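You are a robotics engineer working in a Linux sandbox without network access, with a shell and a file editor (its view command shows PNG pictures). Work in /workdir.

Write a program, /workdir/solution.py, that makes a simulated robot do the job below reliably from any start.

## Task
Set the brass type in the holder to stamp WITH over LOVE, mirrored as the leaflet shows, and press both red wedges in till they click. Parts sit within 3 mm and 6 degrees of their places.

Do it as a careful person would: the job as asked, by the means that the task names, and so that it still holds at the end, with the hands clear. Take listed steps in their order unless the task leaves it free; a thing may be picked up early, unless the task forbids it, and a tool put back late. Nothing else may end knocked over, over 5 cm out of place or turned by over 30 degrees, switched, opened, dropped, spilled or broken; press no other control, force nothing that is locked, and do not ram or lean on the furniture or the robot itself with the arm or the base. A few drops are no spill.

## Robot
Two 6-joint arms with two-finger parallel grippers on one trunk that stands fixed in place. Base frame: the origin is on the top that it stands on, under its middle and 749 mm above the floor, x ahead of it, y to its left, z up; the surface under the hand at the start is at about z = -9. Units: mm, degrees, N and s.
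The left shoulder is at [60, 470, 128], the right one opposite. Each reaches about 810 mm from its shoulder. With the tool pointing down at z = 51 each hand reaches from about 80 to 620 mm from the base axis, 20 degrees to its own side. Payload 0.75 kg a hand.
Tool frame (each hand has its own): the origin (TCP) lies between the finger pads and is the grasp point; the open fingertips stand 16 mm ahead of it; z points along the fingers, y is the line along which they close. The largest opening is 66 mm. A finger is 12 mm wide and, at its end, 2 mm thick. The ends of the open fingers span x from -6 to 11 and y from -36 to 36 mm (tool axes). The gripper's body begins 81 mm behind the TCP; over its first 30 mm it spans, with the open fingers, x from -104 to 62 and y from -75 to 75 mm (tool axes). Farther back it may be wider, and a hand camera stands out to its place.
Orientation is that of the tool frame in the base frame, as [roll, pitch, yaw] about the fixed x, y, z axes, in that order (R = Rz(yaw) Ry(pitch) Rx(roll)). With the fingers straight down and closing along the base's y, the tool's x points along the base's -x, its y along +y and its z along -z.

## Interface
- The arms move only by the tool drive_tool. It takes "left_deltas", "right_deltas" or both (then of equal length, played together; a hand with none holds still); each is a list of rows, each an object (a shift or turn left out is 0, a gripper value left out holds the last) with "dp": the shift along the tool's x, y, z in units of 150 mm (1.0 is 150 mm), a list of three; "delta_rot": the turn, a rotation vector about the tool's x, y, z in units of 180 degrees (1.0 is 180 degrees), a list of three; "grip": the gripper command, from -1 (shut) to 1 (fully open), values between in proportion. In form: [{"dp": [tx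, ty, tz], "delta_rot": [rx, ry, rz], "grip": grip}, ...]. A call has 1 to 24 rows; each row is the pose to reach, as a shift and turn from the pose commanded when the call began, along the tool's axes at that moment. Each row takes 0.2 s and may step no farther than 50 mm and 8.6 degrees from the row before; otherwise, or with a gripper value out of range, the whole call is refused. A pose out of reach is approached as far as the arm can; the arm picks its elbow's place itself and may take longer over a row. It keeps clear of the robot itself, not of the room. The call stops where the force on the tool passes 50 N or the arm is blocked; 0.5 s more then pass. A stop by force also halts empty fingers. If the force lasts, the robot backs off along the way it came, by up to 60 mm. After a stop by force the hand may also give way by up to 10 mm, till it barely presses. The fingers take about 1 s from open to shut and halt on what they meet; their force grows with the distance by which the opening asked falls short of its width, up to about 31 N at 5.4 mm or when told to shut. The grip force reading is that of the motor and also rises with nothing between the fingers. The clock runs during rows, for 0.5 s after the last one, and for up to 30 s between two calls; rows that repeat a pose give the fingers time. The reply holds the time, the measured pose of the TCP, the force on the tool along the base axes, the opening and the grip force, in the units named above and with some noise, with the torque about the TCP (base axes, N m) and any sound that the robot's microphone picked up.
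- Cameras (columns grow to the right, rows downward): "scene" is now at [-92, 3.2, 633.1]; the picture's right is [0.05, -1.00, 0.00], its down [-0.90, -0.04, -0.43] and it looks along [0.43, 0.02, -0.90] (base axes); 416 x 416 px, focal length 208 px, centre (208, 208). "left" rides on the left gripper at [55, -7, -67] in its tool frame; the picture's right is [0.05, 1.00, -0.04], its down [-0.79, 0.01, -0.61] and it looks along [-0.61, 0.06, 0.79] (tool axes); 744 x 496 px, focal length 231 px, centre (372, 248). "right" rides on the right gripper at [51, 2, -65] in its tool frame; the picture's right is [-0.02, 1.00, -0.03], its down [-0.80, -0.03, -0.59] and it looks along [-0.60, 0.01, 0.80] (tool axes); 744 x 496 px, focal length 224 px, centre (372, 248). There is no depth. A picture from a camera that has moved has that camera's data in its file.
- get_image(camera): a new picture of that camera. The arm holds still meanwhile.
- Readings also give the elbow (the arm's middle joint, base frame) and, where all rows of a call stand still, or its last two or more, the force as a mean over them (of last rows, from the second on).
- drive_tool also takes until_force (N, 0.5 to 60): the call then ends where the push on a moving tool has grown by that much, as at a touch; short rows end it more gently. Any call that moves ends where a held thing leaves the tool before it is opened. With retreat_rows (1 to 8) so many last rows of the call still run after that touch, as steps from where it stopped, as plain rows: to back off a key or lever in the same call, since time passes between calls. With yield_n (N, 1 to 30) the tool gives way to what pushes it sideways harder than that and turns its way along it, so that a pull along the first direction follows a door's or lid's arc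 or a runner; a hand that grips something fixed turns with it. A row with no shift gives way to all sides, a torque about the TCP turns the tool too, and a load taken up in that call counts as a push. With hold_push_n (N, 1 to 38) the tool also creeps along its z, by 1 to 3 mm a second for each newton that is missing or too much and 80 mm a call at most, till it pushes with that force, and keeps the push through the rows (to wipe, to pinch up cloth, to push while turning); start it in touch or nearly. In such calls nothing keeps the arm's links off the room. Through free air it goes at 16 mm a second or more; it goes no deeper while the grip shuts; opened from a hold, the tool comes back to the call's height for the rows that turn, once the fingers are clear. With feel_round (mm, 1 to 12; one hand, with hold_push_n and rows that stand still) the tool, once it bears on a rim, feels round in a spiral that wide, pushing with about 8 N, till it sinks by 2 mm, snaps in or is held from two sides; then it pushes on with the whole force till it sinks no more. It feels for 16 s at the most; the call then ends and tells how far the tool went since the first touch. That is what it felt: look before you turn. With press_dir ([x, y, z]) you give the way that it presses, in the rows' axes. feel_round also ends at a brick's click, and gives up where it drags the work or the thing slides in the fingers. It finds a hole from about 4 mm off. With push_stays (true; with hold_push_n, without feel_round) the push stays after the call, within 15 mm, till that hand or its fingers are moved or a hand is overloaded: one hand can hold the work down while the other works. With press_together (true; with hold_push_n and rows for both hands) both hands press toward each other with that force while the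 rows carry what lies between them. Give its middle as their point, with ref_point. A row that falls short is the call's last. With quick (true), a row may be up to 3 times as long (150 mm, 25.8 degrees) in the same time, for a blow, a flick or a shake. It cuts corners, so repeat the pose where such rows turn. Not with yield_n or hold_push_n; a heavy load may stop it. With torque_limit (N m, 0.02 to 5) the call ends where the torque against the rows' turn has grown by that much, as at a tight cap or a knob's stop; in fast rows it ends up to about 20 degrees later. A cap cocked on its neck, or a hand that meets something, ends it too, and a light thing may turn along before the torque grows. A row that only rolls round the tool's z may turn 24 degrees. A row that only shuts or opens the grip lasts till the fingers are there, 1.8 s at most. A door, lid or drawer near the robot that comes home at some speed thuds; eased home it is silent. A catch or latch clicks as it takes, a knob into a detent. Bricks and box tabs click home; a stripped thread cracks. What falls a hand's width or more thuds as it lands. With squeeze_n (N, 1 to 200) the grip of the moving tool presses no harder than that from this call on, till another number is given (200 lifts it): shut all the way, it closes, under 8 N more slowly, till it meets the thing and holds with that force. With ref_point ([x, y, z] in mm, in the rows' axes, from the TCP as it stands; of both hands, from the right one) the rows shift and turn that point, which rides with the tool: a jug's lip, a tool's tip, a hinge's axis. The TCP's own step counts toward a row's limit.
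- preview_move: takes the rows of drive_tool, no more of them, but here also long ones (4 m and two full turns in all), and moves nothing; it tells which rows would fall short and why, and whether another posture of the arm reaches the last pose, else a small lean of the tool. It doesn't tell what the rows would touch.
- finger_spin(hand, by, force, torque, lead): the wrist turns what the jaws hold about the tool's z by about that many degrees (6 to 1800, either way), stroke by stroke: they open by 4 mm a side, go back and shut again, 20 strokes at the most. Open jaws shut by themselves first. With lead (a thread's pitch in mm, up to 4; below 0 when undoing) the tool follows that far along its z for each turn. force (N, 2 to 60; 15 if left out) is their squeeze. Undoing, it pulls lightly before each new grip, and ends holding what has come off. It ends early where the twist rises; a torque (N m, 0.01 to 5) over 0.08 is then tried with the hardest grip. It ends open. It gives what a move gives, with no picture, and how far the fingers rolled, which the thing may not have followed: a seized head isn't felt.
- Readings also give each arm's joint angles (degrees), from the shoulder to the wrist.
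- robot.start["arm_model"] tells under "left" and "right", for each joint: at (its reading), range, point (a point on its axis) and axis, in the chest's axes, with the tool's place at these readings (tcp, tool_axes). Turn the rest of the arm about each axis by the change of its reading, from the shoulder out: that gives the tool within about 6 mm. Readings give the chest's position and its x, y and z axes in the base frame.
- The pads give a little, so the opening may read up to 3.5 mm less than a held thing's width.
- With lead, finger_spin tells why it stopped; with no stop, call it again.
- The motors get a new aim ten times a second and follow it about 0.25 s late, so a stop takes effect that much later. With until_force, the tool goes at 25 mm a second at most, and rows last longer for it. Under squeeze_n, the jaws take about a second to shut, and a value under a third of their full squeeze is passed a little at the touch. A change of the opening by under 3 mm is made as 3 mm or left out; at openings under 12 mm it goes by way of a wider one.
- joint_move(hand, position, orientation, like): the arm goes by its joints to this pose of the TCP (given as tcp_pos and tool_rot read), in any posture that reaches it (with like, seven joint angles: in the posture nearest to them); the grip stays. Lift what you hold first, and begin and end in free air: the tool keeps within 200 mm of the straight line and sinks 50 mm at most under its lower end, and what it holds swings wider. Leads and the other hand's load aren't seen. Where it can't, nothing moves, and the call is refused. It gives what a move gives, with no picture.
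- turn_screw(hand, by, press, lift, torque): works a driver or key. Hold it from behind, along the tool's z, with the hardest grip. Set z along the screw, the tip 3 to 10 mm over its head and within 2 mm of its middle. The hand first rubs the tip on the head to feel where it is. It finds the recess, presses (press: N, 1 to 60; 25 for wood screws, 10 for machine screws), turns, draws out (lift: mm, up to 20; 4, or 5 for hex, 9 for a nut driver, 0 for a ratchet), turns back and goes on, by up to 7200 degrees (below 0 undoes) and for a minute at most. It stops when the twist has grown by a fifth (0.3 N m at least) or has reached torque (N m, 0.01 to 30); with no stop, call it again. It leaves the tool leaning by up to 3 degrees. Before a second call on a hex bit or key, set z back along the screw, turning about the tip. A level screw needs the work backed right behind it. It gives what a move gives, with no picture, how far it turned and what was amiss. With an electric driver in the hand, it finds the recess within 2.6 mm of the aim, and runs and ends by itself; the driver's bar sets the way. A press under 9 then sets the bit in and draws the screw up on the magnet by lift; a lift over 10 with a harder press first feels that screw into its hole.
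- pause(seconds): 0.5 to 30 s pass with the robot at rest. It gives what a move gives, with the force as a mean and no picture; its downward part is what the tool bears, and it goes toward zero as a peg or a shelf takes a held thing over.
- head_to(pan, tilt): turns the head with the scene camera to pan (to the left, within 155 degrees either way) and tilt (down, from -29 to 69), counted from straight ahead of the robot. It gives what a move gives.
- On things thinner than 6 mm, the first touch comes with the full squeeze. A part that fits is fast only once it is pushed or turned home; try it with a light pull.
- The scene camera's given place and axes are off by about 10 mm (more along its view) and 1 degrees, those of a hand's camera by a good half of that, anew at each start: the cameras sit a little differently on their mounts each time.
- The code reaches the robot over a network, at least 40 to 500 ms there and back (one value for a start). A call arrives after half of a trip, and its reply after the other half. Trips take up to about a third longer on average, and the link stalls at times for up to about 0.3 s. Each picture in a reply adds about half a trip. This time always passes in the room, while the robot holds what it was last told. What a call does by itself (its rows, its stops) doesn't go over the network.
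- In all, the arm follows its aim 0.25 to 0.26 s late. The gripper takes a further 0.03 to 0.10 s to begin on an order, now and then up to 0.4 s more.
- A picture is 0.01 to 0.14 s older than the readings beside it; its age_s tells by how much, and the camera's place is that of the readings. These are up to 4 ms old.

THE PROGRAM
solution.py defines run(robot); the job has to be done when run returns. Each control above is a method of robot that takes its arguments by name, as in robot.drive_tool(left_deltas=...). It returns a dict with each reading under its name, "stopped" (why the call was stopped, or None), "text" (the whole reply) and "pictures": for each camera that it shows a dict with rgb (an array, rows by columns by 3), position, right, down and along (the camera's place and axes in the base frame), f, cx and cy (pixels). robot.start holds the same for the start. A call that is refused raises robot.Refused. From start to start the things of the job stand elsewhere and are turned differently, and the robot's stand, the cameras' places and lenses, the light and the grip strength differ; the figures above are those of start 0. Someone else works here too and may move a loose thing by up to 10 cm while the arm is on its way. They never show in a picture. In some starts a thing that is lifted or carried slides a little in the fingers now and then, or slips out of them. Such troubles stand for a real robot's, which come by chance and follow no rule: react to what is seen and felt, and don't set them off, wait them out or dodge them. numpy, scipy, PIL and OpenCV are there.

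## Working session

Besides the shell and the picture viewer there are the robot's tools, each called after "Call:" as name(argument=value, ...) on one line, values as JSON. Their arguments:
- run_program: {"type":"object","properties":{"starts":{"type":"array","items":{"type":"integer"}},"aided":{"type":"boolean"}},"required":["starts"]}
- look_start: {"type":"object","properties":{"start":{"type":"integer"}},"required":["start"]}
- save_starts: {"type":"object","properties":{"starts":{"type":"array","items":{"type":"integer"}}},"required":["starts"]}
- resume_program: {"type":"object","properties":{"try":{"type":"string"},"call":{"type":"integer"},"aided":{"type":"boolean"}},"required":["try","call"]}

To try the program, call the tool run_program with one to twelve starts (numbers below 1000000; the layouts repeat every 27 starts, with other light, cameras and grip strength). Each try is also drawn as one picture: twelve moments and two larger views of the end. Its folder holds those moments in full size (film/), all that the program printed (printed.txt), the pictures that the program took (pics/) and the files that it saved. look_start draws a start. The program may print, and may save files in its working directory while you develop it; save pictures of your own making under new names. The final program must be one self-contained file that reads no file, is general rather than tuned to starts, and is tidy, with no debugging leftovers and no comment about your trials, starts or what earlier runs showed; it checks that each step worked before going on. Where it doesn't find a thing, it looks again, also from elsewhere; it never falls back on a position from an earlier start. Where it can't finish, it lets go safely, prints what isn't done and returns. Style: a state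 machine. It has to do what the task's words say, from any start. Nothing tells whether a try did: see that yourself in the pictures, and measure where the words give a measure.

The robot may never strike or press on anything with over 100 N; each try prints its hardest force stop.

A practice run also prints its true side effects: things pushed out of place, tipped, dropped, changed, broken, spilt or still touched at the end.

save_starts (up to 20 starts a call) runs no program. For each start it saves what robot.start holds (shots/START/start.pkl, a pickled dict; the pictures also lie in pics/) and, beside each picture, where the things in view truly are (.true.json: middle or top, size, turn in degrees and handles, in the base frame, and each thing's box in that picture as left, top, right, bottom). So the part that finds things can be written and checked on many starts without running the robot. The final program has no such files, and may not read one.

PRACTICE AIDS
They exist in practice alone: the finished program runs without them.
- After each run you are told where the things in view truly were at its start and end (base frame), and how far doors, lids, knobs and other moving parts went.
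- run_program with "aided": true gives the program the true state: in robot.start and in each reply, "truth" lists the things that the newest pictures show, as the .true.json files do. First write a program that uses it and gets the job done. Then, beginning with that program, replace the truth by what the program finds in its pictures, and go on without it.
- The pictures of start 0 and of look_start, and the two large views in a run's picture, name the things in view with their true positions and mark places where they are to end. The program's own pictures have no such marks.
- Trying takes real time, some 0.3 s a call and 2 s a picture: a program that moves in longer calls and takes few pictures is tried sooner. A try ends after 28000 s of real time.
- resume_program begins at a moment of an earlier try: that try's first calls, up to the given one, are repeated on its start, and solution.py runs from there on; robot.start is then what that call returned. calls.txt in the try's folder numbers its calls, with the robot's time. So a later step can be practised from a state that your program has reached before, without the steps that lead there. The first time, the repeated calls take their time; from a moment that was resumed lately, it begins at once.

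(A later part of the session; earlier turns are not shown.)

Call:
run_program(starts=[261,262,263,264,265,266,267,268,269,270,271])

```text
start 261: the program ran to its end; ended at 621 s after 327 calls; force stops 0; side effects: none; picture: runs/047_start261/film.png
truly, at the start (base frame, mm): letter w type middle [315.0, 341.0, 15.0], turned 107.0 degrees; letter i type middle [291.0, -251.0, 15.0], turned 164.0 degrees; letter t type middle [208.0, -140.0, 15.0], turned -95.0 degrees; letter h type middle [267.0, 384.0, 15.0], turned 67.0 degrees; letter l type middle [223.0, -206.0, 15.0], turned -137.0 degrees; letter o type middle [255.0, 277.0, 15.0], turned 142.0 degrees; letter v type middle [199.0, -306.0, 15.0], turned -156.0 degrees; letter e type middle [343.0, 389.0, 15.0], turned -113.0 degrees; locking wedge middle [225.0, 150.0, 6.0], turned -12.0 degrees; locking wedge middle [306.0, -291.0, 14.0], turned -61.0 degrees; glue bottle middle [438.0, -197.0, 84.0], turned 47.0 degrees; letter f type middle [292.0, -154.0, 14.0], turned -90.0 degrees; glue bottle middle [464.0, -359.0, 84.0], turned 51.0 degrees; letter n type middle [323.0, 256.0, 15.0], turned -100.0 degrees; type setting leaflet middle [532.0, 134.0, 136.0], turned -92.0 degrees; wooden type tray middle [249.0, -226.0, 2.0], turned -90.0 degrees
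truly, at the end (base frame, mm): letter w type middle [329.0, 9.0, 22.0], turned -89.0 degrees; letter i type middle [329.0, 31.0, 22.0], turned 91.0 degrees; letter t type middle [328.0, 48.0, 22.0], turned -89.0 degrees; letter h type middle [328.0, 70.0, 22.0], turned 91.0 degrees; letter l type middle [278.0, 3.0, 22.0], turned -89.0 degrees; letter o type middle [278.0, 25.0, 22.0], turned 91.0 degrees; letter v type middle [278.0, 50.0, 22.0], turned -89.0 degrees; letter e type middle [278.0, 72.0, 22.0], turned -89.0 degrees; locking wedge middle [278.0, 91.0, 22.0], turned 90.0 degrees; locking wedge middle [328.0, 92.0, 22.0], turned 90.0 degrees; glue bottle middle [464.0, -359.0, 84.0], turned 51.0 degrees; letter a type middle [251.0, 341.0, 15.0], turned -100.0 degrees; wooden type tray middle [293.0, 334.0, 2.0], turned -100.0 degrees; letter n type middle [323.0, 256.0, 15.0], turned -100.0 degrees; glue bottle middle [438.0, -197.0, 84.0], turned 47.0 degrees; wooden type tray middle [249.0, -225.0, 2.0], turned -90.0 degrees

start 262: the program ran to its end; ended at 660 s after 344 calls; force stops 0; side effects: none; picture: runs/047_start262/film.png
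truly, at the start (base frame, mm): letter w type middle [355.0, 316.0, 11.0], turned 5.0 degrees; letter i type middle [282.0, -187.0, 11.0], turned -117.0 degrees; letter t type middle [267.0, 231.0, 11.0], turned 66.0 degrees; letter h type middle [261.0, 382.0, 11.0], turned 132.0 degrees; letter l type middle [261.0, -267.0, 11.0], turned -15.0 degrees; letter o type middle [136.0, -229.0, 11.0], turned -170.0 degrees; letter v type middle [239.0, -74.0, 11.0], turned 49.0 degrees; letter e type middle [190.0, -131.0, 11.0], turned -146.0 degrees; locking wedge middle [489.0, 273.0, 2.0], turned -116.0 degrees; locking wedge middle [353.0, 391.0, 10.0], turned -120.0 degrees; letter n type middle [363.0, 225.0, 12.0], turned -93.0 degrees; letter f type middle [310.0, -135.0, 11.0], turned -117.0 degrees; wooden type tray middle [319.0, 300.0, -1.0], turned -93.0 degrees; letter a type middle [271.0, 303.0, 12.0], turned -93.0 degrees; glue remover bottle middle [525.0, 434.0, 107.0], turned 16.0 degrees; wooden type tray middle [234.0, -177.0, -1.0], turned -117.0 degrees
truly, at the end (base frame, mm): letter w type middle [380.0, -9.0, 18.0], turned -97.0 degrees; letter i type middle [383.0, 12.0, 18.0], turned 83.0 degrees; letter t type middle [385.0, 28.0, 18.0], turned -97.0 degrees; letter h type middle [387.0, 48.0, 18.0], turned 83.0 degrees; letter l type middle [333.0, -8.0, 18.0], turned -97.0 degrees; letter o type middle [335.0, 12.0, 18.0], turned 83.0 degrees; letter v type middle [338.0, 35.0, 18.0], turned -97.0 degrees; letter e type middle [341.0, 56.0, 18.0], turned -97.0 degrees; locking wedge middle [343.0, 74.0, 17.0], turned 84.0 degrees; locking wedge middle [390.0, 69.0, 17.0], turned -97.0 degrees; glue bottle middle [413.0, 539.0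, 81.0], turned -118.0 degrees; letter a type middle [271.0, 303.0, 12.0], turned -93.0 degrees; glue remover bottle middle [525.0, 434.0, 107.0], turned 16.0 degrees; wooden type tray middle [319.0, 300.0, -1.0], turned -93.0 degrees; letter n type middle [363.0, 225.0, 12.0], turned -93.0 degrees; framed proof middle [552.0, -371.0, 46.0], turned -77.0 degrees

start 263: the program ran to its end; ended at 700 s after 336 calls; force stops 0; side effects: none; picture: runs/047_start263/film.png
truly, at the start (base frame, mm): letter w type middle [323.0, 259.0, 8.0], turned 55.0 degrees; letter i type middle [336.0, -319.0, 8.0], turned -43.0 degrees; letter t type middle [288.0, -212.0, 8.0], turned -49.0 degrees; letter h type middle [219.0, -322.0, 8.0], turned -66.0 degrees; letter l type middle [263.0, -258.0, 8.0], turned -33.0 degrees; letter o type middle [358.0, 339.0, 8.0], turned 153.0 degrees; letter v type middle [263.0, 317.0, 8.0], turned 136.0 degrees; letter e type middle [250.0, 174.0, 8.0], turned -2.0 degrees; locking wedge middle [188.0, -91.0, -1.0], turned -34.0 degrees; locking wedge middle [314.0, -396.0, 7.0], turned 125.0 degrees; letter n type middle [337.0, 178.0, 7.0], turned -98.0 degrees; letter f type middle [389.0, -249.0, 8.0], turned -116.0 degrees; wooden type tray middle [301.0, 257.0, -5.0], turned -98.0 degrees; wooden type tray middle [315.0, -294.0, -5.0], turned -116.0 degrees; letter a type middle [254.0, 263.0, 8.0], turned -98.0 degrees; type setting leaflet middle [564.0, 59.0, 124.0], turned -92.0 degrees
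truly, at the end (base frame, mm): letter w type middle [360.0, -50.0, 15.0], turned -91.0 degrees; letter i type middle [361.0, -28.0, 15.0], turned 89.0 degrees; letter t type middle [361.0, -11.0, 15.0], turned -91.0 degrees; letter h type middle [362.0, 11.0, 15.0], turned -91.0 degrees; letter l type middle [310.0, -55.0, 15.0], turned -91.0 degrees; letter o type middle [310.0, -33.0, 15.0], turned 89.0 degrees; letter v type middle [311.0, -8.0, 15.0], turned -91.0 degrees; letter e type middle [312.0, 15.0, 15.0], turned -92.0 degrees; locking wedge middle [312.0, 34.0, 14.0], turned 88.0 degrees; locking wedge middle [362.0, 33.0, 14.0], turned 89.0 degrees; glue remover bottle middle [437.0, 476.0, 103.0], turned -15.0 degrees; wooden type tray middle [315.0, -294.0, -5.0], turned -116.0 degrees; letter a type middle [254.0, 263.0, 8.0], turned -98.0 degrees; wooden type tray middle [301.0, 257.0, -5.0], turned -98.0 degrees; letter f type middle [389.0, -249.0, 8.0], turned -116.0 degrees; framed proof middle [569.0, -371.0, 43.0], turned -145.0 degrees

start 264: the program ran to its end; ended at 816 s after 364 calls; force stops 0; side effects: none; picture: runs/047_start264/film.png
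truly, at the start (base frame, mm): letter w type middle [317.0, 248.0, 11.0], turned -85.0 degrees; letter i type middle [294.0, -264.0, 11.0], turned -161.0 degrees; letter t type middle [179.0, 250.0, 11.0], turned 115.0 degrees; letter h type middle [183.0, -367.0, 11.0], turned 119.0 degrees; letter l type middle [190.0, -290.0, 11.0], turned 78.0 degrees; letter o type middle [176.0, -209.0, 11.0], turned -99.0 degrees; letter v type middle [249.0, 352.0, 11.0], turned -138.0 degrees; letter e type middle [350.0, 336.0, 11.0], turned 176.0 degrees; locking wedge middle [348.0, -107.0, 3.0], turned -114.0 degrees; locking wedge middle [277.0, -344.0, 10.0], turned -34.0 degrees; letter n type middle [277.0, 201.0, 11.0], turned -115.0 degrees; wooden type tray middle [268.0, 286.0, -1.0], turned -115.0 degrees; letter a type middle [227.0, 306.0, 12.0], turned -115.0 degrees; letter f type middle [286.0, -206.0, 11.0], turned -90.0 degrees; type setting leaflet middle [540.0, 25.0, 117.0], turned -91.0 degrees; glue remover bottle middle [616.0, 443.0, 107.0], turned -73.0 degrees
truly, at the end (base frame, mm): letter w type middle [295.0, -56.0, 19.0], turned -96.0 degrees; letter i type middle [297.0, -34.0, 19.0], turned -96.0 degrees; letter t type middle [299.0, -18.0, 19.0], turned -96.0 degrees; letter h type middle [301.0, 4.0, 19.0], turned 84.0 degrees; letter l type middle [245.0, -56.0, 19.0], turned -96.0 degrees; letter o type middle [247.0, -34.0, 19.0], turned -96.0 degrees; letter v type middle [250.0, -10.0, 19.0], turned -96.0 degrees; letter e type middle [252.0, 12.0, 19.0], turned -96.0 degrees; locking wedge middle [255.0, 31.0, 18.0], turned 84.0 degrees; locking wedge middle [304.0, 25.0, 18.0], turned -96.0 degrees; glue bottle middle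 [368.0, -520.0, 81.0], turned 155.0 degrees; letter a type middle [227.0, 306.0, 12.0], turned -115.0 degrees; framed proof middle [476.0, -413.0, 45.0], turned -77.0 degrees; wooden type tray middle [268.0, 286.0, -1.0], turned -115.0 degrees; wooden type tray middle [241.0, -279.0, -1.0], turned -90.0 degrees; letter f type middle [286.0, -206.0, 11.0], turned -90.0 degrees
INSERT: the left arm was stopped: stopped in row 6 (left hand): the held thing left the tool; the commanded pose is now the measured one

start 265: the program ran to its end; ended at 807 s after 390 calls; force stops 0; side effects: none; picture: runs/047_start265/film.png
truly, at the start (base frame, mm): letter w type middle [336.0, 324.0, 10.0], turned 16.0 degrees; letter i type middle [296.0, -235.0, 10.0], turned 105.0 degrees; letter t type middle [219.0, -236.0, 10.0], turned 39.0 degrees; letter h type middle [167.0, -175.0, 10.0], turned -17.0 degrees; letter l type middle [233.0, 254.0, 10.0], turned -95.0 degrees; letter o type middle [206.0, 355.0, 10.0], turned 76.0 degrees; letter v type middle [193.0, -323.0, 10.0], turned -84.0 degrees; letter e type middle [295.0, -288.0, 10.0], turned -103.0 degrees; locking wedge middle [431.0, -153.0, 1.0], turned 40.0 degrees; locking wedge middle [306.0, 369.0, 9.0], turned -23.0 degrees; letter f type middle [275.0, -154.0, 10.0], turned -79.0 degrees; letter n type middle [334.0, 254.0, 9.0], turned -80.0 degrees; wooden type tray middle [245.0, -231.0, -2.0], turned -79.0 degrees; type setting leaflet middle [584.0, -6.0, 126.0], turned -89.0 degrees; letter a type middle [235.0, 309.0, 10.0], turned -80.0 degrees; wooden type tray middle [279.0, 316.0, -2.0], turned -80.0 degrees
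truly, at the end (base frame, mm): letter w type middle [333.0, 4.0, 17.0], turned -89.0 degrees; letter i type middle [332.0, 25.0, 17.0], turned 91.0 degrees; letter t type middle [332.0, 41.0, 17.0], turned -89.0 degrees; letter h type middle [331.0, 63.0, 17.0], turned -89.0 degrees; letter l type middle [285.0, -2.0, 17.0], turned -89.0 degrees; letter o type middle [285.0, 19.0, 17.0], turned -89.0 degrees; letter v type middle [284.0, 42.0, 17.0], turned -89.0 degrees; letter e type middle [284.0, 64.0, 17.0], turned -90.0 degrees; locking wedge middle [283.0, 82.0, 16.0], turned 92.0 degrees; locking wedge middle [331.0, 83.0, 16.0], turned -89.0 degrees; glue bottle middle [356.0, 545.0, 80.0], turned -84.0 degrees; letter a type middle [235.0, 309.0, 10.0], turned -80.0 degrees; wooden type tray middle [279.0, 316.0, -2.0], turned -80.0 degrees; glue remover bottle middle [527.0, 341.0, 106.0], turned 158.0 degrees; letter n type middle [334.0, 254.0, 9.0], turned -80.0 degrees; wooden type tray middle [245.0, -231.0, -2.0], turned -79.0 degrees
INSERT: the right arm was stopped: stopped in row 16 (right hand): the held thing left the tool; the commanded pose is now the measured one
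PICK: the right arm was stopped: stopped in row 7 (right hand): the held thing left the tool; the commanded pose is now the measured one

start 266: the program ran to its end; ended at 871 s after 409 calls; force stops 0; side effects: none; picture: runs/047_start266/film.png
truly, at the start (base frame, mm): letter w type middle [332.0, 305.0, 15.0], turned -107.0 degrees; letter i type middle [334.0, -284.0, 15.0], turned -77.0 degrees; letter t type middle [344.0, -327.0, 15.0], turned -80.0 degrees; letter h type middle [233.0, 356.0, 15.0], turned -93.0 degrees; letter l type middle [272.0, -281.0, 15.0], turned 168.0 degrees; letter o type middle [264.0, -383.0, 15.0], turned 35.0 degrees; letter v type middle [247.0, -208.0, 15.0], turned -25.0 degrees; letter e type middle [201.0, 238.0, 15.0], turned 43.0 degrees; locking wedge middle [238.0, 12.0, 7.0], turned 136.0 degrees; locking wedge middle [317.0, 354.0, 15.0], turned 41.0 degrees; type setting leaflet middle [568.0, 42.0, 139.0], turned -92.0 degrees; letter n type middle [316.0, 228.0, 16.0], turned -87.0 degrees; letter f type middle [327.0, -189.0, 16.0], turned -76.0 degrees; wooden type tray middle [301.0, -274.0, 4.0], turned -76.0 degrees; wooden type tray middle [267.0, 302.0, 4.0], turned -87.0 degrees; letter a type middle [222.0, 300.0, 15.0], turned -87.0 degrees
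truly, at the end (base frame, mm): letter w type middle [373.0, -22.0, 22.0], turned -90.0 degrees; letter i type middle [373.0, -2.0, 22.0], turned 90.0 degrees; letter t type middle [373.0, 13.0, 22.0], turned -90.0 degrees; letter h type middle [373.0, 33.0, 22.0], turned 90.0 degrees; letter l type middle [328.0, -27.0, 22.0], turned -90.0 degrees; letter o type middle [328.0, -8.0, 22.0], turned 90.0 degrees; letter v type middle [328.0, 15.0, 22.0], turned -90.0 degrees; letter e type middle [328.0, 35.0, 22.0], turned -90.0 degrees; locking wedge middle [328.0, 52.0, 21.0], turned 90.0 degrees; locking wedge middle [373.0, 52.0, 21.0], turned -91.0 degrees; glue bottle middle [352.0, 503.0, 86.0], turned 133.0 degrees; letter a type middle [222.0, 300.0, 15.0], turned -87.0 degrees; wooden type tray middle [267.0, 302.0, 4.0], turned -87.0 degrees; wooden type tray middle [301.0, -274.0, 4.0], turned -76.0 degrees; letter n type middle [316.0, 228.0, 16.0], turned -87.0 degrees; letter f type middle [327.0, -189.0, 16.0], turned -76.0 degrees
PICK: the wedge is no longer where it was

start 267: the program ran to its end; ended at 735 s after 353 calls; force stops 0; side effects: none; picture: runs/047_start267/film.png
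truly, at the start (base frame, mm): letter w type middle [340.0, 375.0, 15.0], turned 88.0 degrees; letter i type middle [361.0, -163.0, 15.0], turned -82.0 degrees; letter t type middle [338.0, 473.0, 15.0], turned -154.0 degrees; letter h type middle [258.0, -127.0, 15.0], turned 139.0 degrees; letter l type middle [262.0, -203.0, 15.0], turned -16.0 degrees; letter o type middle [245.0, 473.0, 15.0], turned -175.0 degrees; letter v type middle [283.0, -295.0, 15.0], turned -62.0 degrees; letter e type middle [215.0, 331.0, 15.0], turned 114.0 degrees; locking wedge middle [168.0, 207.0, 6.0], turned 110.0 degrees; locking wedge middle [365.0, -273.0, 14.0], turned 94.0 degrees; letter n type middle [313.0, 314.0, 15.0], turned -94.0 degrees; letter f type middle [333.0, -114.0, 14.0], turned -74.0 degrees; wooden type tray middle [272.0, 393.0, 2.0], turned -94.0 degrees; letter a type middle [225.0, 397.0, 14.0], turned -94.0 degrees; glue remover bottle middle [513.0, 518.0, 110.0], turned 137.0 degrees; type setting leaflet middle [545.0, 60.0, 138.0], turned -85.0 degrees
truly, at the end (base frame, mm): letter w type middle [312.0, 30.0, 22.0], turned -89.0 degrees; letter i type middle [312.0, 52.0, 22.0], turned 91.0 degrees; letter t type middle [311.0, 69.0, 22.0], turned -89.0 degrees; letter h type middle [310.0, 91.0, 22.0], turned -89.0 degrees; letter l type middle [262.0, 23.0, 22.0], turned -89.0 degrees; letter o type middle [262.0, 45.0, 22.0], turned 92.0 degrees; letter v type middle [261.0, 70.0, 22.0], turned -89.0 degrees; letter e type middle [260.0, 92.0, 22.0], turned -88.0 degrees; locking wedge middle [260.0, 111.0, 21.0], turned -88.0 degrees; locking wedge middle [310.0, 112.0, 21.0], turned -88.0 degrees; glue bottle middle [390.0,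 599.0, 84.0], turned 25.0 degrees; letter a type middle [225.0, 397.0, 14.0], turned -94.0 degrees; glue bottle middle [479.0, -391.0, 84.0], turned 158.0 degrees; wooden type tray middle [272.0, 393.0, 2.0], turned -94.0 degrees; letter n type middle [313.0, 314.0, 15.0], turned -94.0 degrees; glue remover bottle middle [513.0, 518.0, 110.0], turned 137.0 degrees

start 268: the program ran to its end; ended at 759 s after 366 calls; force stops 0; side effects: none; picture: runs/047_start268/film.png
truly, at the start (base frame, mm): letter w type middle [352.0, 383.0, 9.0], turned 119.0 degrees; letter i type middle [277.0, -180.0, 9.0], turned -68.0 degrees; letter t type middle [359.0, -260.0, 9.0], turned 66.0 degrees; letter h type middle [152.0, -190.0, 9.0], turned -101.0 degrees; letter l type middle [311.0, 476.0, 9.0], turned 98.0 degrees; letter o type middle [233.0, 465.0, 9.0], turned -75.0 degrees; letter v type middle [286.0, -294.0, 9.0], turned 138.0 degrees; letter e type middle [263.0, 314.0, 9.0], turned 28.0 degrees; locking wedge middle [407.0, -14.0, 0.0], turned -9.0 degrees; locking wedge middle [236.0, -216.0, 8.0], turned 134.0 degrees; letter f type middle [251.0, -125.0, 9.0], turned -52.0 degrees; wooden type tray middle [265.0, -216.0, -3.0], turned -52.0 degrees; letter n type middle [349.0, 313.0, 10.0], turned -81.0 degrees; letter a type middle [247.0, 378.0, 9.0], turned -81.0 degrees; type setting leaflet middle [583.0, 99.0, 119.0], turned -85.0 degrees; wooden type tray middle [292.0, 385.0, -3.0], turned -81.0 degrees
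truly, at the end (base frame, mm): letter w type middle [340.0, 63.0, 15.0], turned -83.0 degrees; letter i type middle [338.0, 83.0, 15.0], turned -83.0 degrees; letter t type middle [335.0, 98.0, 15.0], turned -83.0 degrees; letter h type middle [333.0, 118.0, 15.0], turned -83.0 degrees; letter l type middle [295.0, 52.0, 15.0], turned -83.0 degrees; letter o type middle [293.0, 72.0, 15.0], turned -83.0 degrees; letter v type middle [290.0, 94.0, 15.0], turned -83.0 degrees; letter e type middle [287.0, 115.0, 15.0], turned -83.0 degrees; locking wedge middle [285.0, 132.0, 15.0], turned 97.0 degrees; locking wedge middle [331.0, 138.0, 15.0], turned 97.0 degrees; letter a type middle [247.0, 378.0, 9.0], turned -81.0 degrees; wooden type tray middle [292.0, 385.0, -3.0], turned -81.0 degrees; letter n type middle [349.0, 313.0, 10.0], turned -81.0 degrees; wooden type tray middle [265.0, -216.0, -3.0], turned -52.0 degrees; letter f type middle [251.0, -125.0, 9.0], turned -52.0 degrees

start 269: the program ran to its end; ended at 648 s after 325 calls; force stops 0; side effects: none; picture: runs/047_start269/film.png
truly, at the start (base frame, mm): letter w type middle [325.0, 341.0, 7.0], turned -50.0 degrees; letter i type middle [327.0, -263.0, 7.0], turned -153.0 degrees; letter t type middle [256.0, 256.0, 7.0], turned 2.0 degrees; letter h type middle [267.0, -326.0, 7.0], turned -166.0 degrees; letter l type middle [266.0, -247.0, 7.0], turned 133.0 degrees; letter o type middle [248.0, 451.0, 7.0], turned 5.0 degrees; letter v type middle [246.0, -196.0, 7.0], turned -63.0 degrees; letter e type middle [346.0, 429.0, 7.0], turned -165.0 degrees; locking wedge middle [178.0, 179.0, -2.0], turned -151.0 degrees; locking wedge middle [345.0, -339.0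, 6.0], turned 85.0 degrees; letter f type middle [327.0, -168.0, 7.0], turned -79.0 degrees; type setting leaflet middle [547.0, 69.0, 132.0], turned -85.0 degrees; wooden type tray middle [300.0, -255.0, -5.0], turned -79.0 degrees; letter n type middle [332.0, 278.0, 7.0], turned -94.0 degrees; letter a type middle [253.0, 364.0, 8.0], turned -94.0 degrees; wooden type tray middle [295.0, 361.0, -5.0], turned -94.0 degrees
truly, at the end (base frame, mm): letter w type middle [334.0, -8.0, 14.0], turned -89.0 degrees; letter i type middle [334.0, 12.0, 14.0], turned -89.0 degrees; letter t type middle [334.0, 28.0, 14.0], turned -90.0 degrees; letter h type middle [333.0, 49.0, 14.0], turned 90.0 degrees; letter l type middle [287.0, -14.0, 14.0], turned -89.0 degrees; letter o type middle [288.0, 6.0, 14.0], turned -89.0 degrees; letter v type middle [287.0, 29.0, 14.0], turned -89.0 degrees; letter e type middle [287.0, 50.0, 14.0], turned -89.0 degrees; locking wedge middle [287.0, 68.0, 13.0], turned 91.0 degrees; locking wedge middle [333.0, 69.0, 13.0], turned -90.0 degrees; letter a type middle [253.0, 364.0, 8.0], turned -94.0 degrees; glue remover bottle middle [489.0, -421.0, 103.0], turned 143.0 degrees; wooden type tray middle [295.0, 361.0, -5.0], turned -94.0 degrees; letter n type middle [332.0, 278.0, 7.0], turned -94.0 degrees; wooden type tray middle [300.0, -255.0, -5.0], turned -79.0 degrees; letter f type middle [327.0, -168.0, 7.0], turned -79.0 degrees

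start 270: the program ran to its end; ended at 621 s after 328 calls; force stops 0; side effects: none; picture: runs/047_start270/film.png
truly, at the start (base frame, mm): letter w type middle [339.0, 341.0, 8.0], turned 14.0 degrees; letter i type middle [338.0, -258.0, 8.0], turned -118.0 degrees; letter t type middle [250.0, 419.0, 8.0], turned 175.0 degrees; letter h type middle [248.0, -228.0, 8.0], turned 98.0 degrees; letter l type middle [269.0, -291.0, 8.0], turned 153.0 degrees; letter o type middle [269.0, -361.0, 8.0], turned -166.0 degrees; letter v type middle [233.0, 279.0, 8.0], turned 35.0 degrees; letter e type middle [373.0, -330.0, 8.0], turned -100.0 degrees; locking wedge middle [443.0, 82.0, -1.0], turned -25.0 degrees; locking wedge middle [341.0, 411.0, 7.0], turned -95.0 degrees; letter f type middle [346.0, -198.0, 8.0], turned -80.0 degrees; type setting leaflet middle [584.0, 61.0, 115.0], turned -92.0 degrees; letter a type middle [222.0, 344.0, 7.0], turned -93.0 degrees; letter n type middle [315.0, 266.0, 7.0], turned -93.0 degrees; wooden type tray middle [311.0, -278.0, -5.0], turned -80.0 degrees; wooden type tray middle [270.0, 342.0, -5.0], turned -93.0 degrees
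truly, at the end (base frame, mm): letter w type middle [348.0, -8.0, 16.0], turned -89.0 degrees; letter i type middle [348.0, 14.0, 16.0], turned -89.0 degrees; letter t type middle [348.0, 30.0, 16.0], turned -89.0 degrees; letter h type middle [347.0, 53.0, 16.0], turned -89.0 degrees; letter l type middle [298.0, -15.0, 16.0], turned -89.0 degrees; letter o type middle [298.0, 7.0, 16.0], turned -89.0 degrees; letter v type middle [298.0, 32.0, 16.0], turned -89.0 degrees; letter e type middle [297.0, 55.0, 16.0], turned -89.0 degrees; locking wedge middle [297.0, 73.0, 15.0], turned 92.0 degrees; locking wedge middle [347.0, 74.0, 15.0], turned 92.0 degrees; glue remover bottle middle [502.0, 401.0, 104.0], turned 125.0 degrees; letter a type middle [222.0, 344.0, 7.0], turned -93.0 degrees; wooden type tray middle [270.0, 341.0, -5.0], turned -93.0 degrees; letter n type middle [315.0, 266.0, 7.0], turned -93.0 degrees; wooden type tray middle [311.0, -278.0, -5.0], turned -80.0 degrees; letter f type middle [346.0, -198.0, 8.0], turned -80.0 degrees

start 271: the program ran to its end; ended at 618 s after 336 calls; force stops 0; side effects: none; picture: runs/047_start271/film.png
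truly, at the start (base frame, mm): letter w type middle [361.0, 318.0, 9.0], turned -39.0 degrees; letter i type middle [384.0, -257.0, 9.0], turned 13.0 degrees; letter t type middle [224.0, -243.0, 9.0], turned 58.0 degrees; letter h type middle [360.0, -389.0, 9.0], turned -25.0 degrees; letter l type middle [284.0, -298.0, 9.0], turned 80.0 degrees; letter o type middle [275.0, 412.0, 9.0], turned -126.0 degrees; letter v type middle [282.0, 229.0, 9.0], turned -11.0 degrees; letter e type middle [410.0, -305.0, 9.0], turned 36.0 degrees; locking wedge middle [430.0, 17.0, 0.0], turned 62.0 degrees; locking wedge middle [324.0, 415.0, 8.0], turned 83.0 degrees; letter f type middle [316.0, -203.0, 9.0], turned -53.0 degrees; letter n type middle [358.0, 256.0, 9.0], turned -82.0 degrees; wooden type tray middle [330.0, -294.0, -4.0], turned -53.0 degrees; letter a type middle [262.0, 324.0, 8.0], turned -82.0 degrees; wooden type tray middle [304.0, 330.0, -4.0], turned -82.0 degrees; type setting leaflet middle [589.0, 131.0, 116.0], turned -83.0 degrees
truly, at the end (base frame, mm): letter w type middle [362.0, -2.0, 16.0], turned -84.0 degrees; letter i type middle [360.0, 20.0, 16.0], turned -84.0 degrees; letter t type middle [358.0, 37.0, 16.0], turned -84.0 degrees; letter h type middle [356.0, 59.0, 16.0], turned 96.0 degrees; letter l type middle [313.0, -12.0, 16.0], turned -84.0 degrees; letter o type middle [311.0, 9.0, 16.0], turned 96.0 degrees; letter v type middle [309.0, 34.0, 16.0], turned -84.0 degrees; letter e type middle [306.0, 57.0, 16.0], turned -84.0 degrees; locking wedge middle [304.0, 76.0, 15.0], turned 97.0 degrees; locking wedge middle [354.0, 81.0, 15.0], turned 96.0 degrees; letter a type middle [262.0, 324.0, 8.0], turned -82.0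 degrees; wooden type tray middle [304.0, 330.0, -4.0], turned -82.0 degrees; glue bottle middle [526.0, 449.0, 78.0], turned -126.0 degrees; wooden type tray middle [330.0, -294.0, -4.0], turned -53.0 degrees; glue remover bottle middle [553.0, -455.0, 104.0], turned -100.0 degrees; letter n type middle [358.0, 256.0, 9.0], turned -82.0 degrees
```

```bash
cd /workdir && head -3 runs/047_start265/calls.txt | cut -c1-300; for d in runs/045_* runs/046_* runs/047_*; do echo "$d clicks=$(grep -ci click $d/calls.txt) thud=$(grep -ci thud $d/calls.txt) same=$(cmp -s $d/solution.py solution.py && echo y || echo n) :: $(cut -c1-90 $d/printed.txt | tr '\n' '|')"; done; grep -n -i "click" solution.py
```

```text
1 0.9 s joint_move
2 5.5 s drive_tool
3 6.4 s joint_move
runs/045_start245 clicks=0 thud=0 same=y :: 
runs/045_start246 clicks=0 thud=0 same=y :: 
runs/045_start247 clicks=0 thud=0 same=y :: EXAMINE: the left arm was stopped: out of reach|PICK: the wedge is no longer where it was|
runs/045_start248 clicks=0 thud=0 same=y :: 
runs/045_start249 clicks=0 thud=0 same=y :: 
runs/045_start250 clicks=0 thud=0 same=y :: 
runs/045_start256 clicks=0 thud=0 same=y :: PUT_DOWN: the right arm was stopped: stopped in row 6 (right hand): the held thing left th|PICK: the right arm was stopped: stopped in row 8 (right hand): the held thing left the to|
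runs/045_start283 clicks=0 thud=0 same=y :: 
runs/045_start310 clicks=0 thud=0 same=y :: PUT_DOWN: the right arm was stopped: stopped in row 13 (right hand): the held thing left t|
runs/046_start251 clicks=0 thud=0 same=y :: 
runs/046_start252 clicks=0 thud=0 same=y :: 
runs/046_start253 clicks=0 thud=0 same=y :: PICK: the I is no longer where it was|
runs/046_start254 clicks=0 thud=0 same=y :: 
runs/046_start255 clicks=0 thud=0 same=y :: 
runs/046_start257 clicks=0 thud=0 same=y :: 
runs/046_start258 clicks=0 thud=0 same=y :: 
runs/046_start259 clicks=0 thud=0 same=y :: PICK: the left arm was stopped: stopped in row 8 (left hand): the held thing left the tool|INSERT: the right arm was stopped: stopped in row 18 (right hand): the held thing left the|
runs/046_start260 clicks=0 thud=0 same=y :: INSERT: the left arm was stopped: stopped in row 6 (left hand): the held thing left the to|
runs/047_start261 clicks=0 thud=0 same=y :: 
runs/047_start262 clicks=0 thud=0 same=y :: 
runs/047_start263 clicks=0 thud=0 same=y :: 
runs/047_start264 clicks=0 thud=0 same=y :: INSERT: the left arm was stopped: stopped in row 6 (left hand): the held thing left the to|
runs/047_start265 clicks=0 thud=0 same=y :: INSERT: the right arm was stopped: stopped in row 16 (right hand): the held thing left the|PICK: the right arm was stopped: stopped in row 7 (right hand): the held thing left the to|
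runs/047_start266 clicks=0 thud=0 same=y :: PICK: the wedge is no longer where it was|
runs/047_start267 clicks=0 thud=0 same=y :: 
runs/047_start268 clicks=0 thud=0 same=y :: 
runs/047_start269 clicks=0 thud=0 same=y :: 
runs/047_start270 clicks=0 thud=0 same=y :: 
runs/047_start271 clicks=0 thud=0 same=y :: 
1025:        self.clicked = False
1036:        self.clicked |= bool(re.search(r"heard:.*(snap|click)", text))
1159:        """Presses ever harder on what the fingertips touch, till it clicks; then eases off."""
1167:            if self.clicked or norm(self.reply[f"{self.side}_force"]) > 43 or norm(drift[:2]) > 4.5 or drift[2] < -12:
1949:                arm.clicked = False
2104:        """Presses the wedge in with the shut fingers till it clicks."""
2115:        slot.locked = any(each.clicked for each in self.arms)
2121:        raise Setback(f"the wedge of line {slot.line} didn't click")
```

View /workdir/runs/047_start265/film.png

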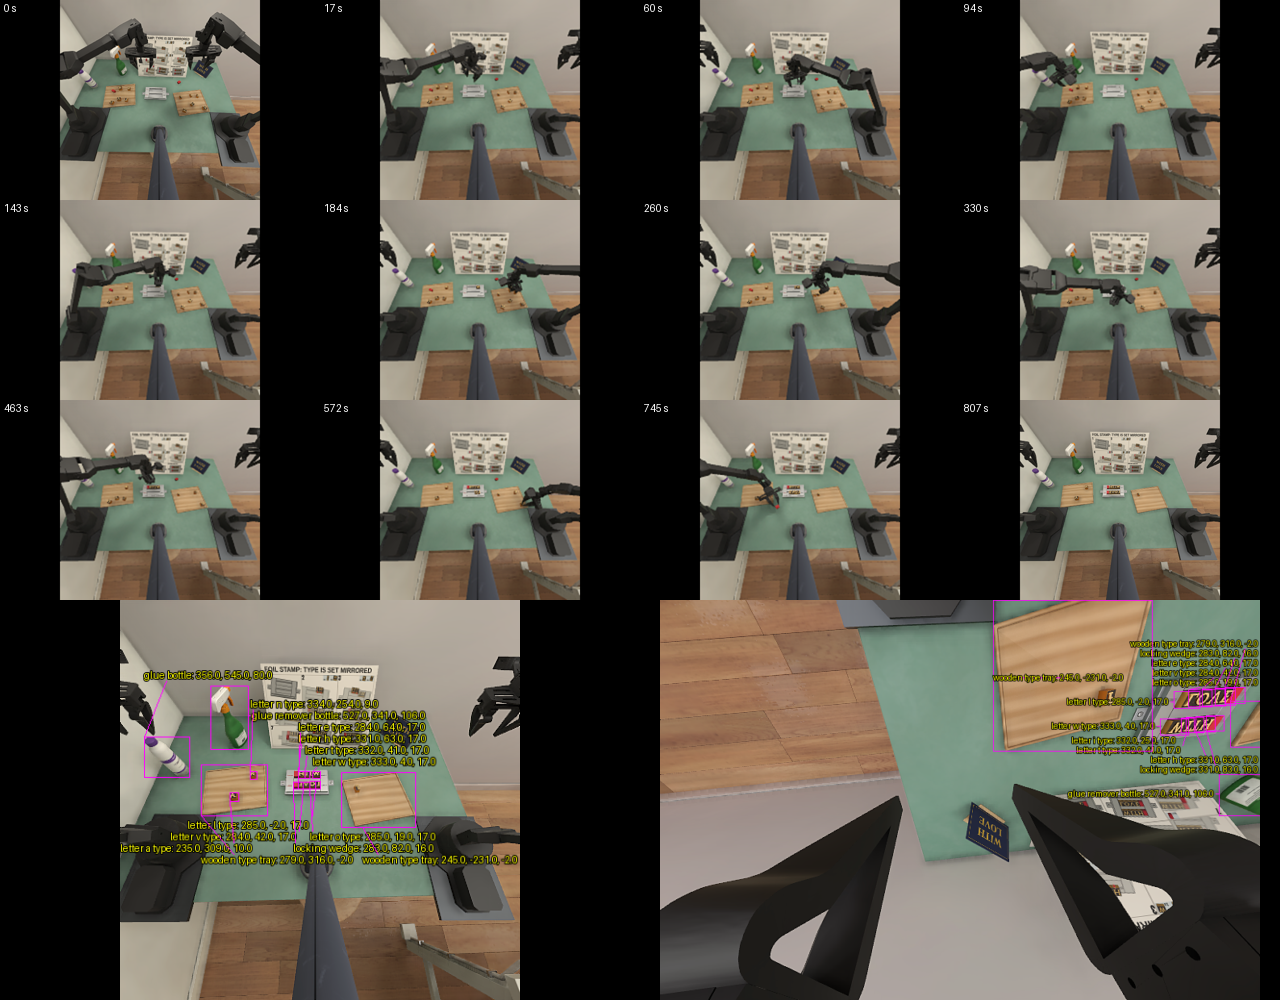

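```bash
cd /workdir && sed -n 2100,2186p solution.py; sed -n 1940,1955p solution.py; grep -n "locked" solution.py
```

```text
        self.lose_part(part.middle)
        raise Setback(f"the {slot.name} doesn't sit in its place")

    def press(self):
        """Presses the wedge in with the shut fingers till it clicks."""
        slot, holder = self.slot, self.calibration.holder
        top = apply(slot.part.frame, UP * slot.part.size)
        self.lay_out(slot.part)
        arm, hand = plan_press(self.room, self.arms, apply(holder, top))
        self.travel(arm, shifted(hand, 25 * UP), grip=0)
        hand = pose(apply(self.holder_in(arm.look()), top), hand[:3, :3])
        arm.go(shifted(hand, 8 * UP), 40)
        arm.go(shifted(hand, -UP), 20, touching=True)
        arm.press_down()
        arm.go(shifted(arm.hand, HOVER * UP))
        slot.locked = any(each.clicked for each in self.arms)
        if slot.locked:
            return State.CHOOSE
        if self.setbacks % 2:
            self.take_back(slot)
            self.in_doubt = True
        raise Setback(f"the wedge of line {slot.line} didn't click")

    def check_line(self):
        """After trouble in a line, marks what doesn't sit in its place there to be set anew."""
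        filled = [slot for slot in self.slots if slot.line == self.slot.line and slot.part is not None]
        for slot in self.not_seated(filled):
            self.take_back(slot)
        self.in_doubt = False
        return State.CHOOSE

    def check_all(self):
        """Checks both finished lines."""
        for slot in self.not_seated(self.slots):
            slot.part = None
        return State.RETREAT

    def recover(self):
        """After a setback, frees the hand and lifts it."""
        arm = self.arm
        if arm is None:
            return State.CLEAR_VIEW if self.setbacks < SETBACKS_A_PART else State.DONE
        if self.transfer is not None:
            self.failed.append(self.transfer)
        if self.in_hand is not None and arm.opening < 0.6 * self.part.size.min():
            self.lose_part(arm.hand[:3, 3])
        elif arm.stopped:
            arm.back_off()
        if self.in_hand is None and arm.grip == 0 and arm.opening > 4:
            arm.set_grip(arm.opening + GRIP_PLAY)
        arm.go(shifted(arm.hand, max(self.calibration.table + TRAVEL_HEIGHT - arm.hand[2, 3], 10) * UP), touching=True)
        if self.setbacks >= SETBACKS_A_PART:
            return State.RETREAT if self.in_hand is None else State.LET_GO
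        if self.in_hand is not None:
            self.transfer = plan_put_down(self.room, arm, self.part.at(arm.hand @ self.in_hand))
            return State.PUT_DOWN
        if not self.calibrated:
            self.travel(arm, PARKED[arm.side])
            return State.OVERVIEW
        return State.CHOOSE

    def let_go(self):
        """Sets the part down on whatever lies under it."""
        part = self.part.at(self.arm.hand @ self.in_hand)
        self.arm.go(shifted(self.arm.hand, (self.room.height_at(part.middle) - part.ground) * UP), 40, touching=True)
        self.release()
        return State.RETREAT

    def retreat(self):
        """Takes the hand clear of the work."""
        if self.arm is not None:
            self.travel(self.arm, PARKED[self.arm.side], grip=WIDE_OPEN)
        return State.DONE


def run(robot):
    job, state = Job(robot), State.CLEAR_VIEW
    while state is not State.DONE:
        try:
            state = getattr(job, state.name.lower())()
        except (Setback, robot.Refused, ValueError, cv2.error) as setback:
            print(f"{state.name}: {setback}")
            job.setbacks += 1
            state = State.RECOVER if job.setbacks < SETBACKS_A_PART + 4 else State.DONE
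    for slot in job.slots:
        if not slot.done:
            print(f"Not done: the {slot.name} of line {slot.line}.")
        if not open_slots:
            return State.CHECK_ALL
        if self.in_doubt:
            return State.CHECK_LINE
        slot, self.transfer = open_slots[0], None
        if slot is not self.slot:
            self.slot, self.setbacks, self.failed, self.dismissed = slot, 0, [], []
            self.to_search = self.usual_places()
            for arm in self.arms:
                arm.clicked = False
        if slot.part is not None:
            return State.PRESS
        parts = [part for part in self.loose if part.name == slot.name]
        if len(parts) < sum(each.name == slot.name for each in open_slots) and self.to_search:
            return State.SEARCH
        if not parts:
1494:def plan_transfer(room, arms, part, goal, failed, blocked):
1497:    of failed transfers, or close along an axis of the part on which the fingers were blocked."""
1503:    for axis in blocked:
1667:    locked: bool = False
1672:        return self.part is not None and (self.locked or self.name != WEDGE)
1703:        self.loose, self.to_search, self.dismissed, self.failed, self.blocked = [], [], [], [], []
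2025:            self.transfer = plan_transfer(self.room, self.arms, self.part, goal, self.failed, self.blocked)
2041:        self.blocked.append(grasp[:3, 1])
2047:        self.in_hand, self.blocked = inverse(grasp @ nudged(np.eye(4), off * (1, 0, 1, 0, 1, 0))), []
2115:        slot.locked = any(each.clicked for each in self.arms)
2116:        if slot.locked:
```

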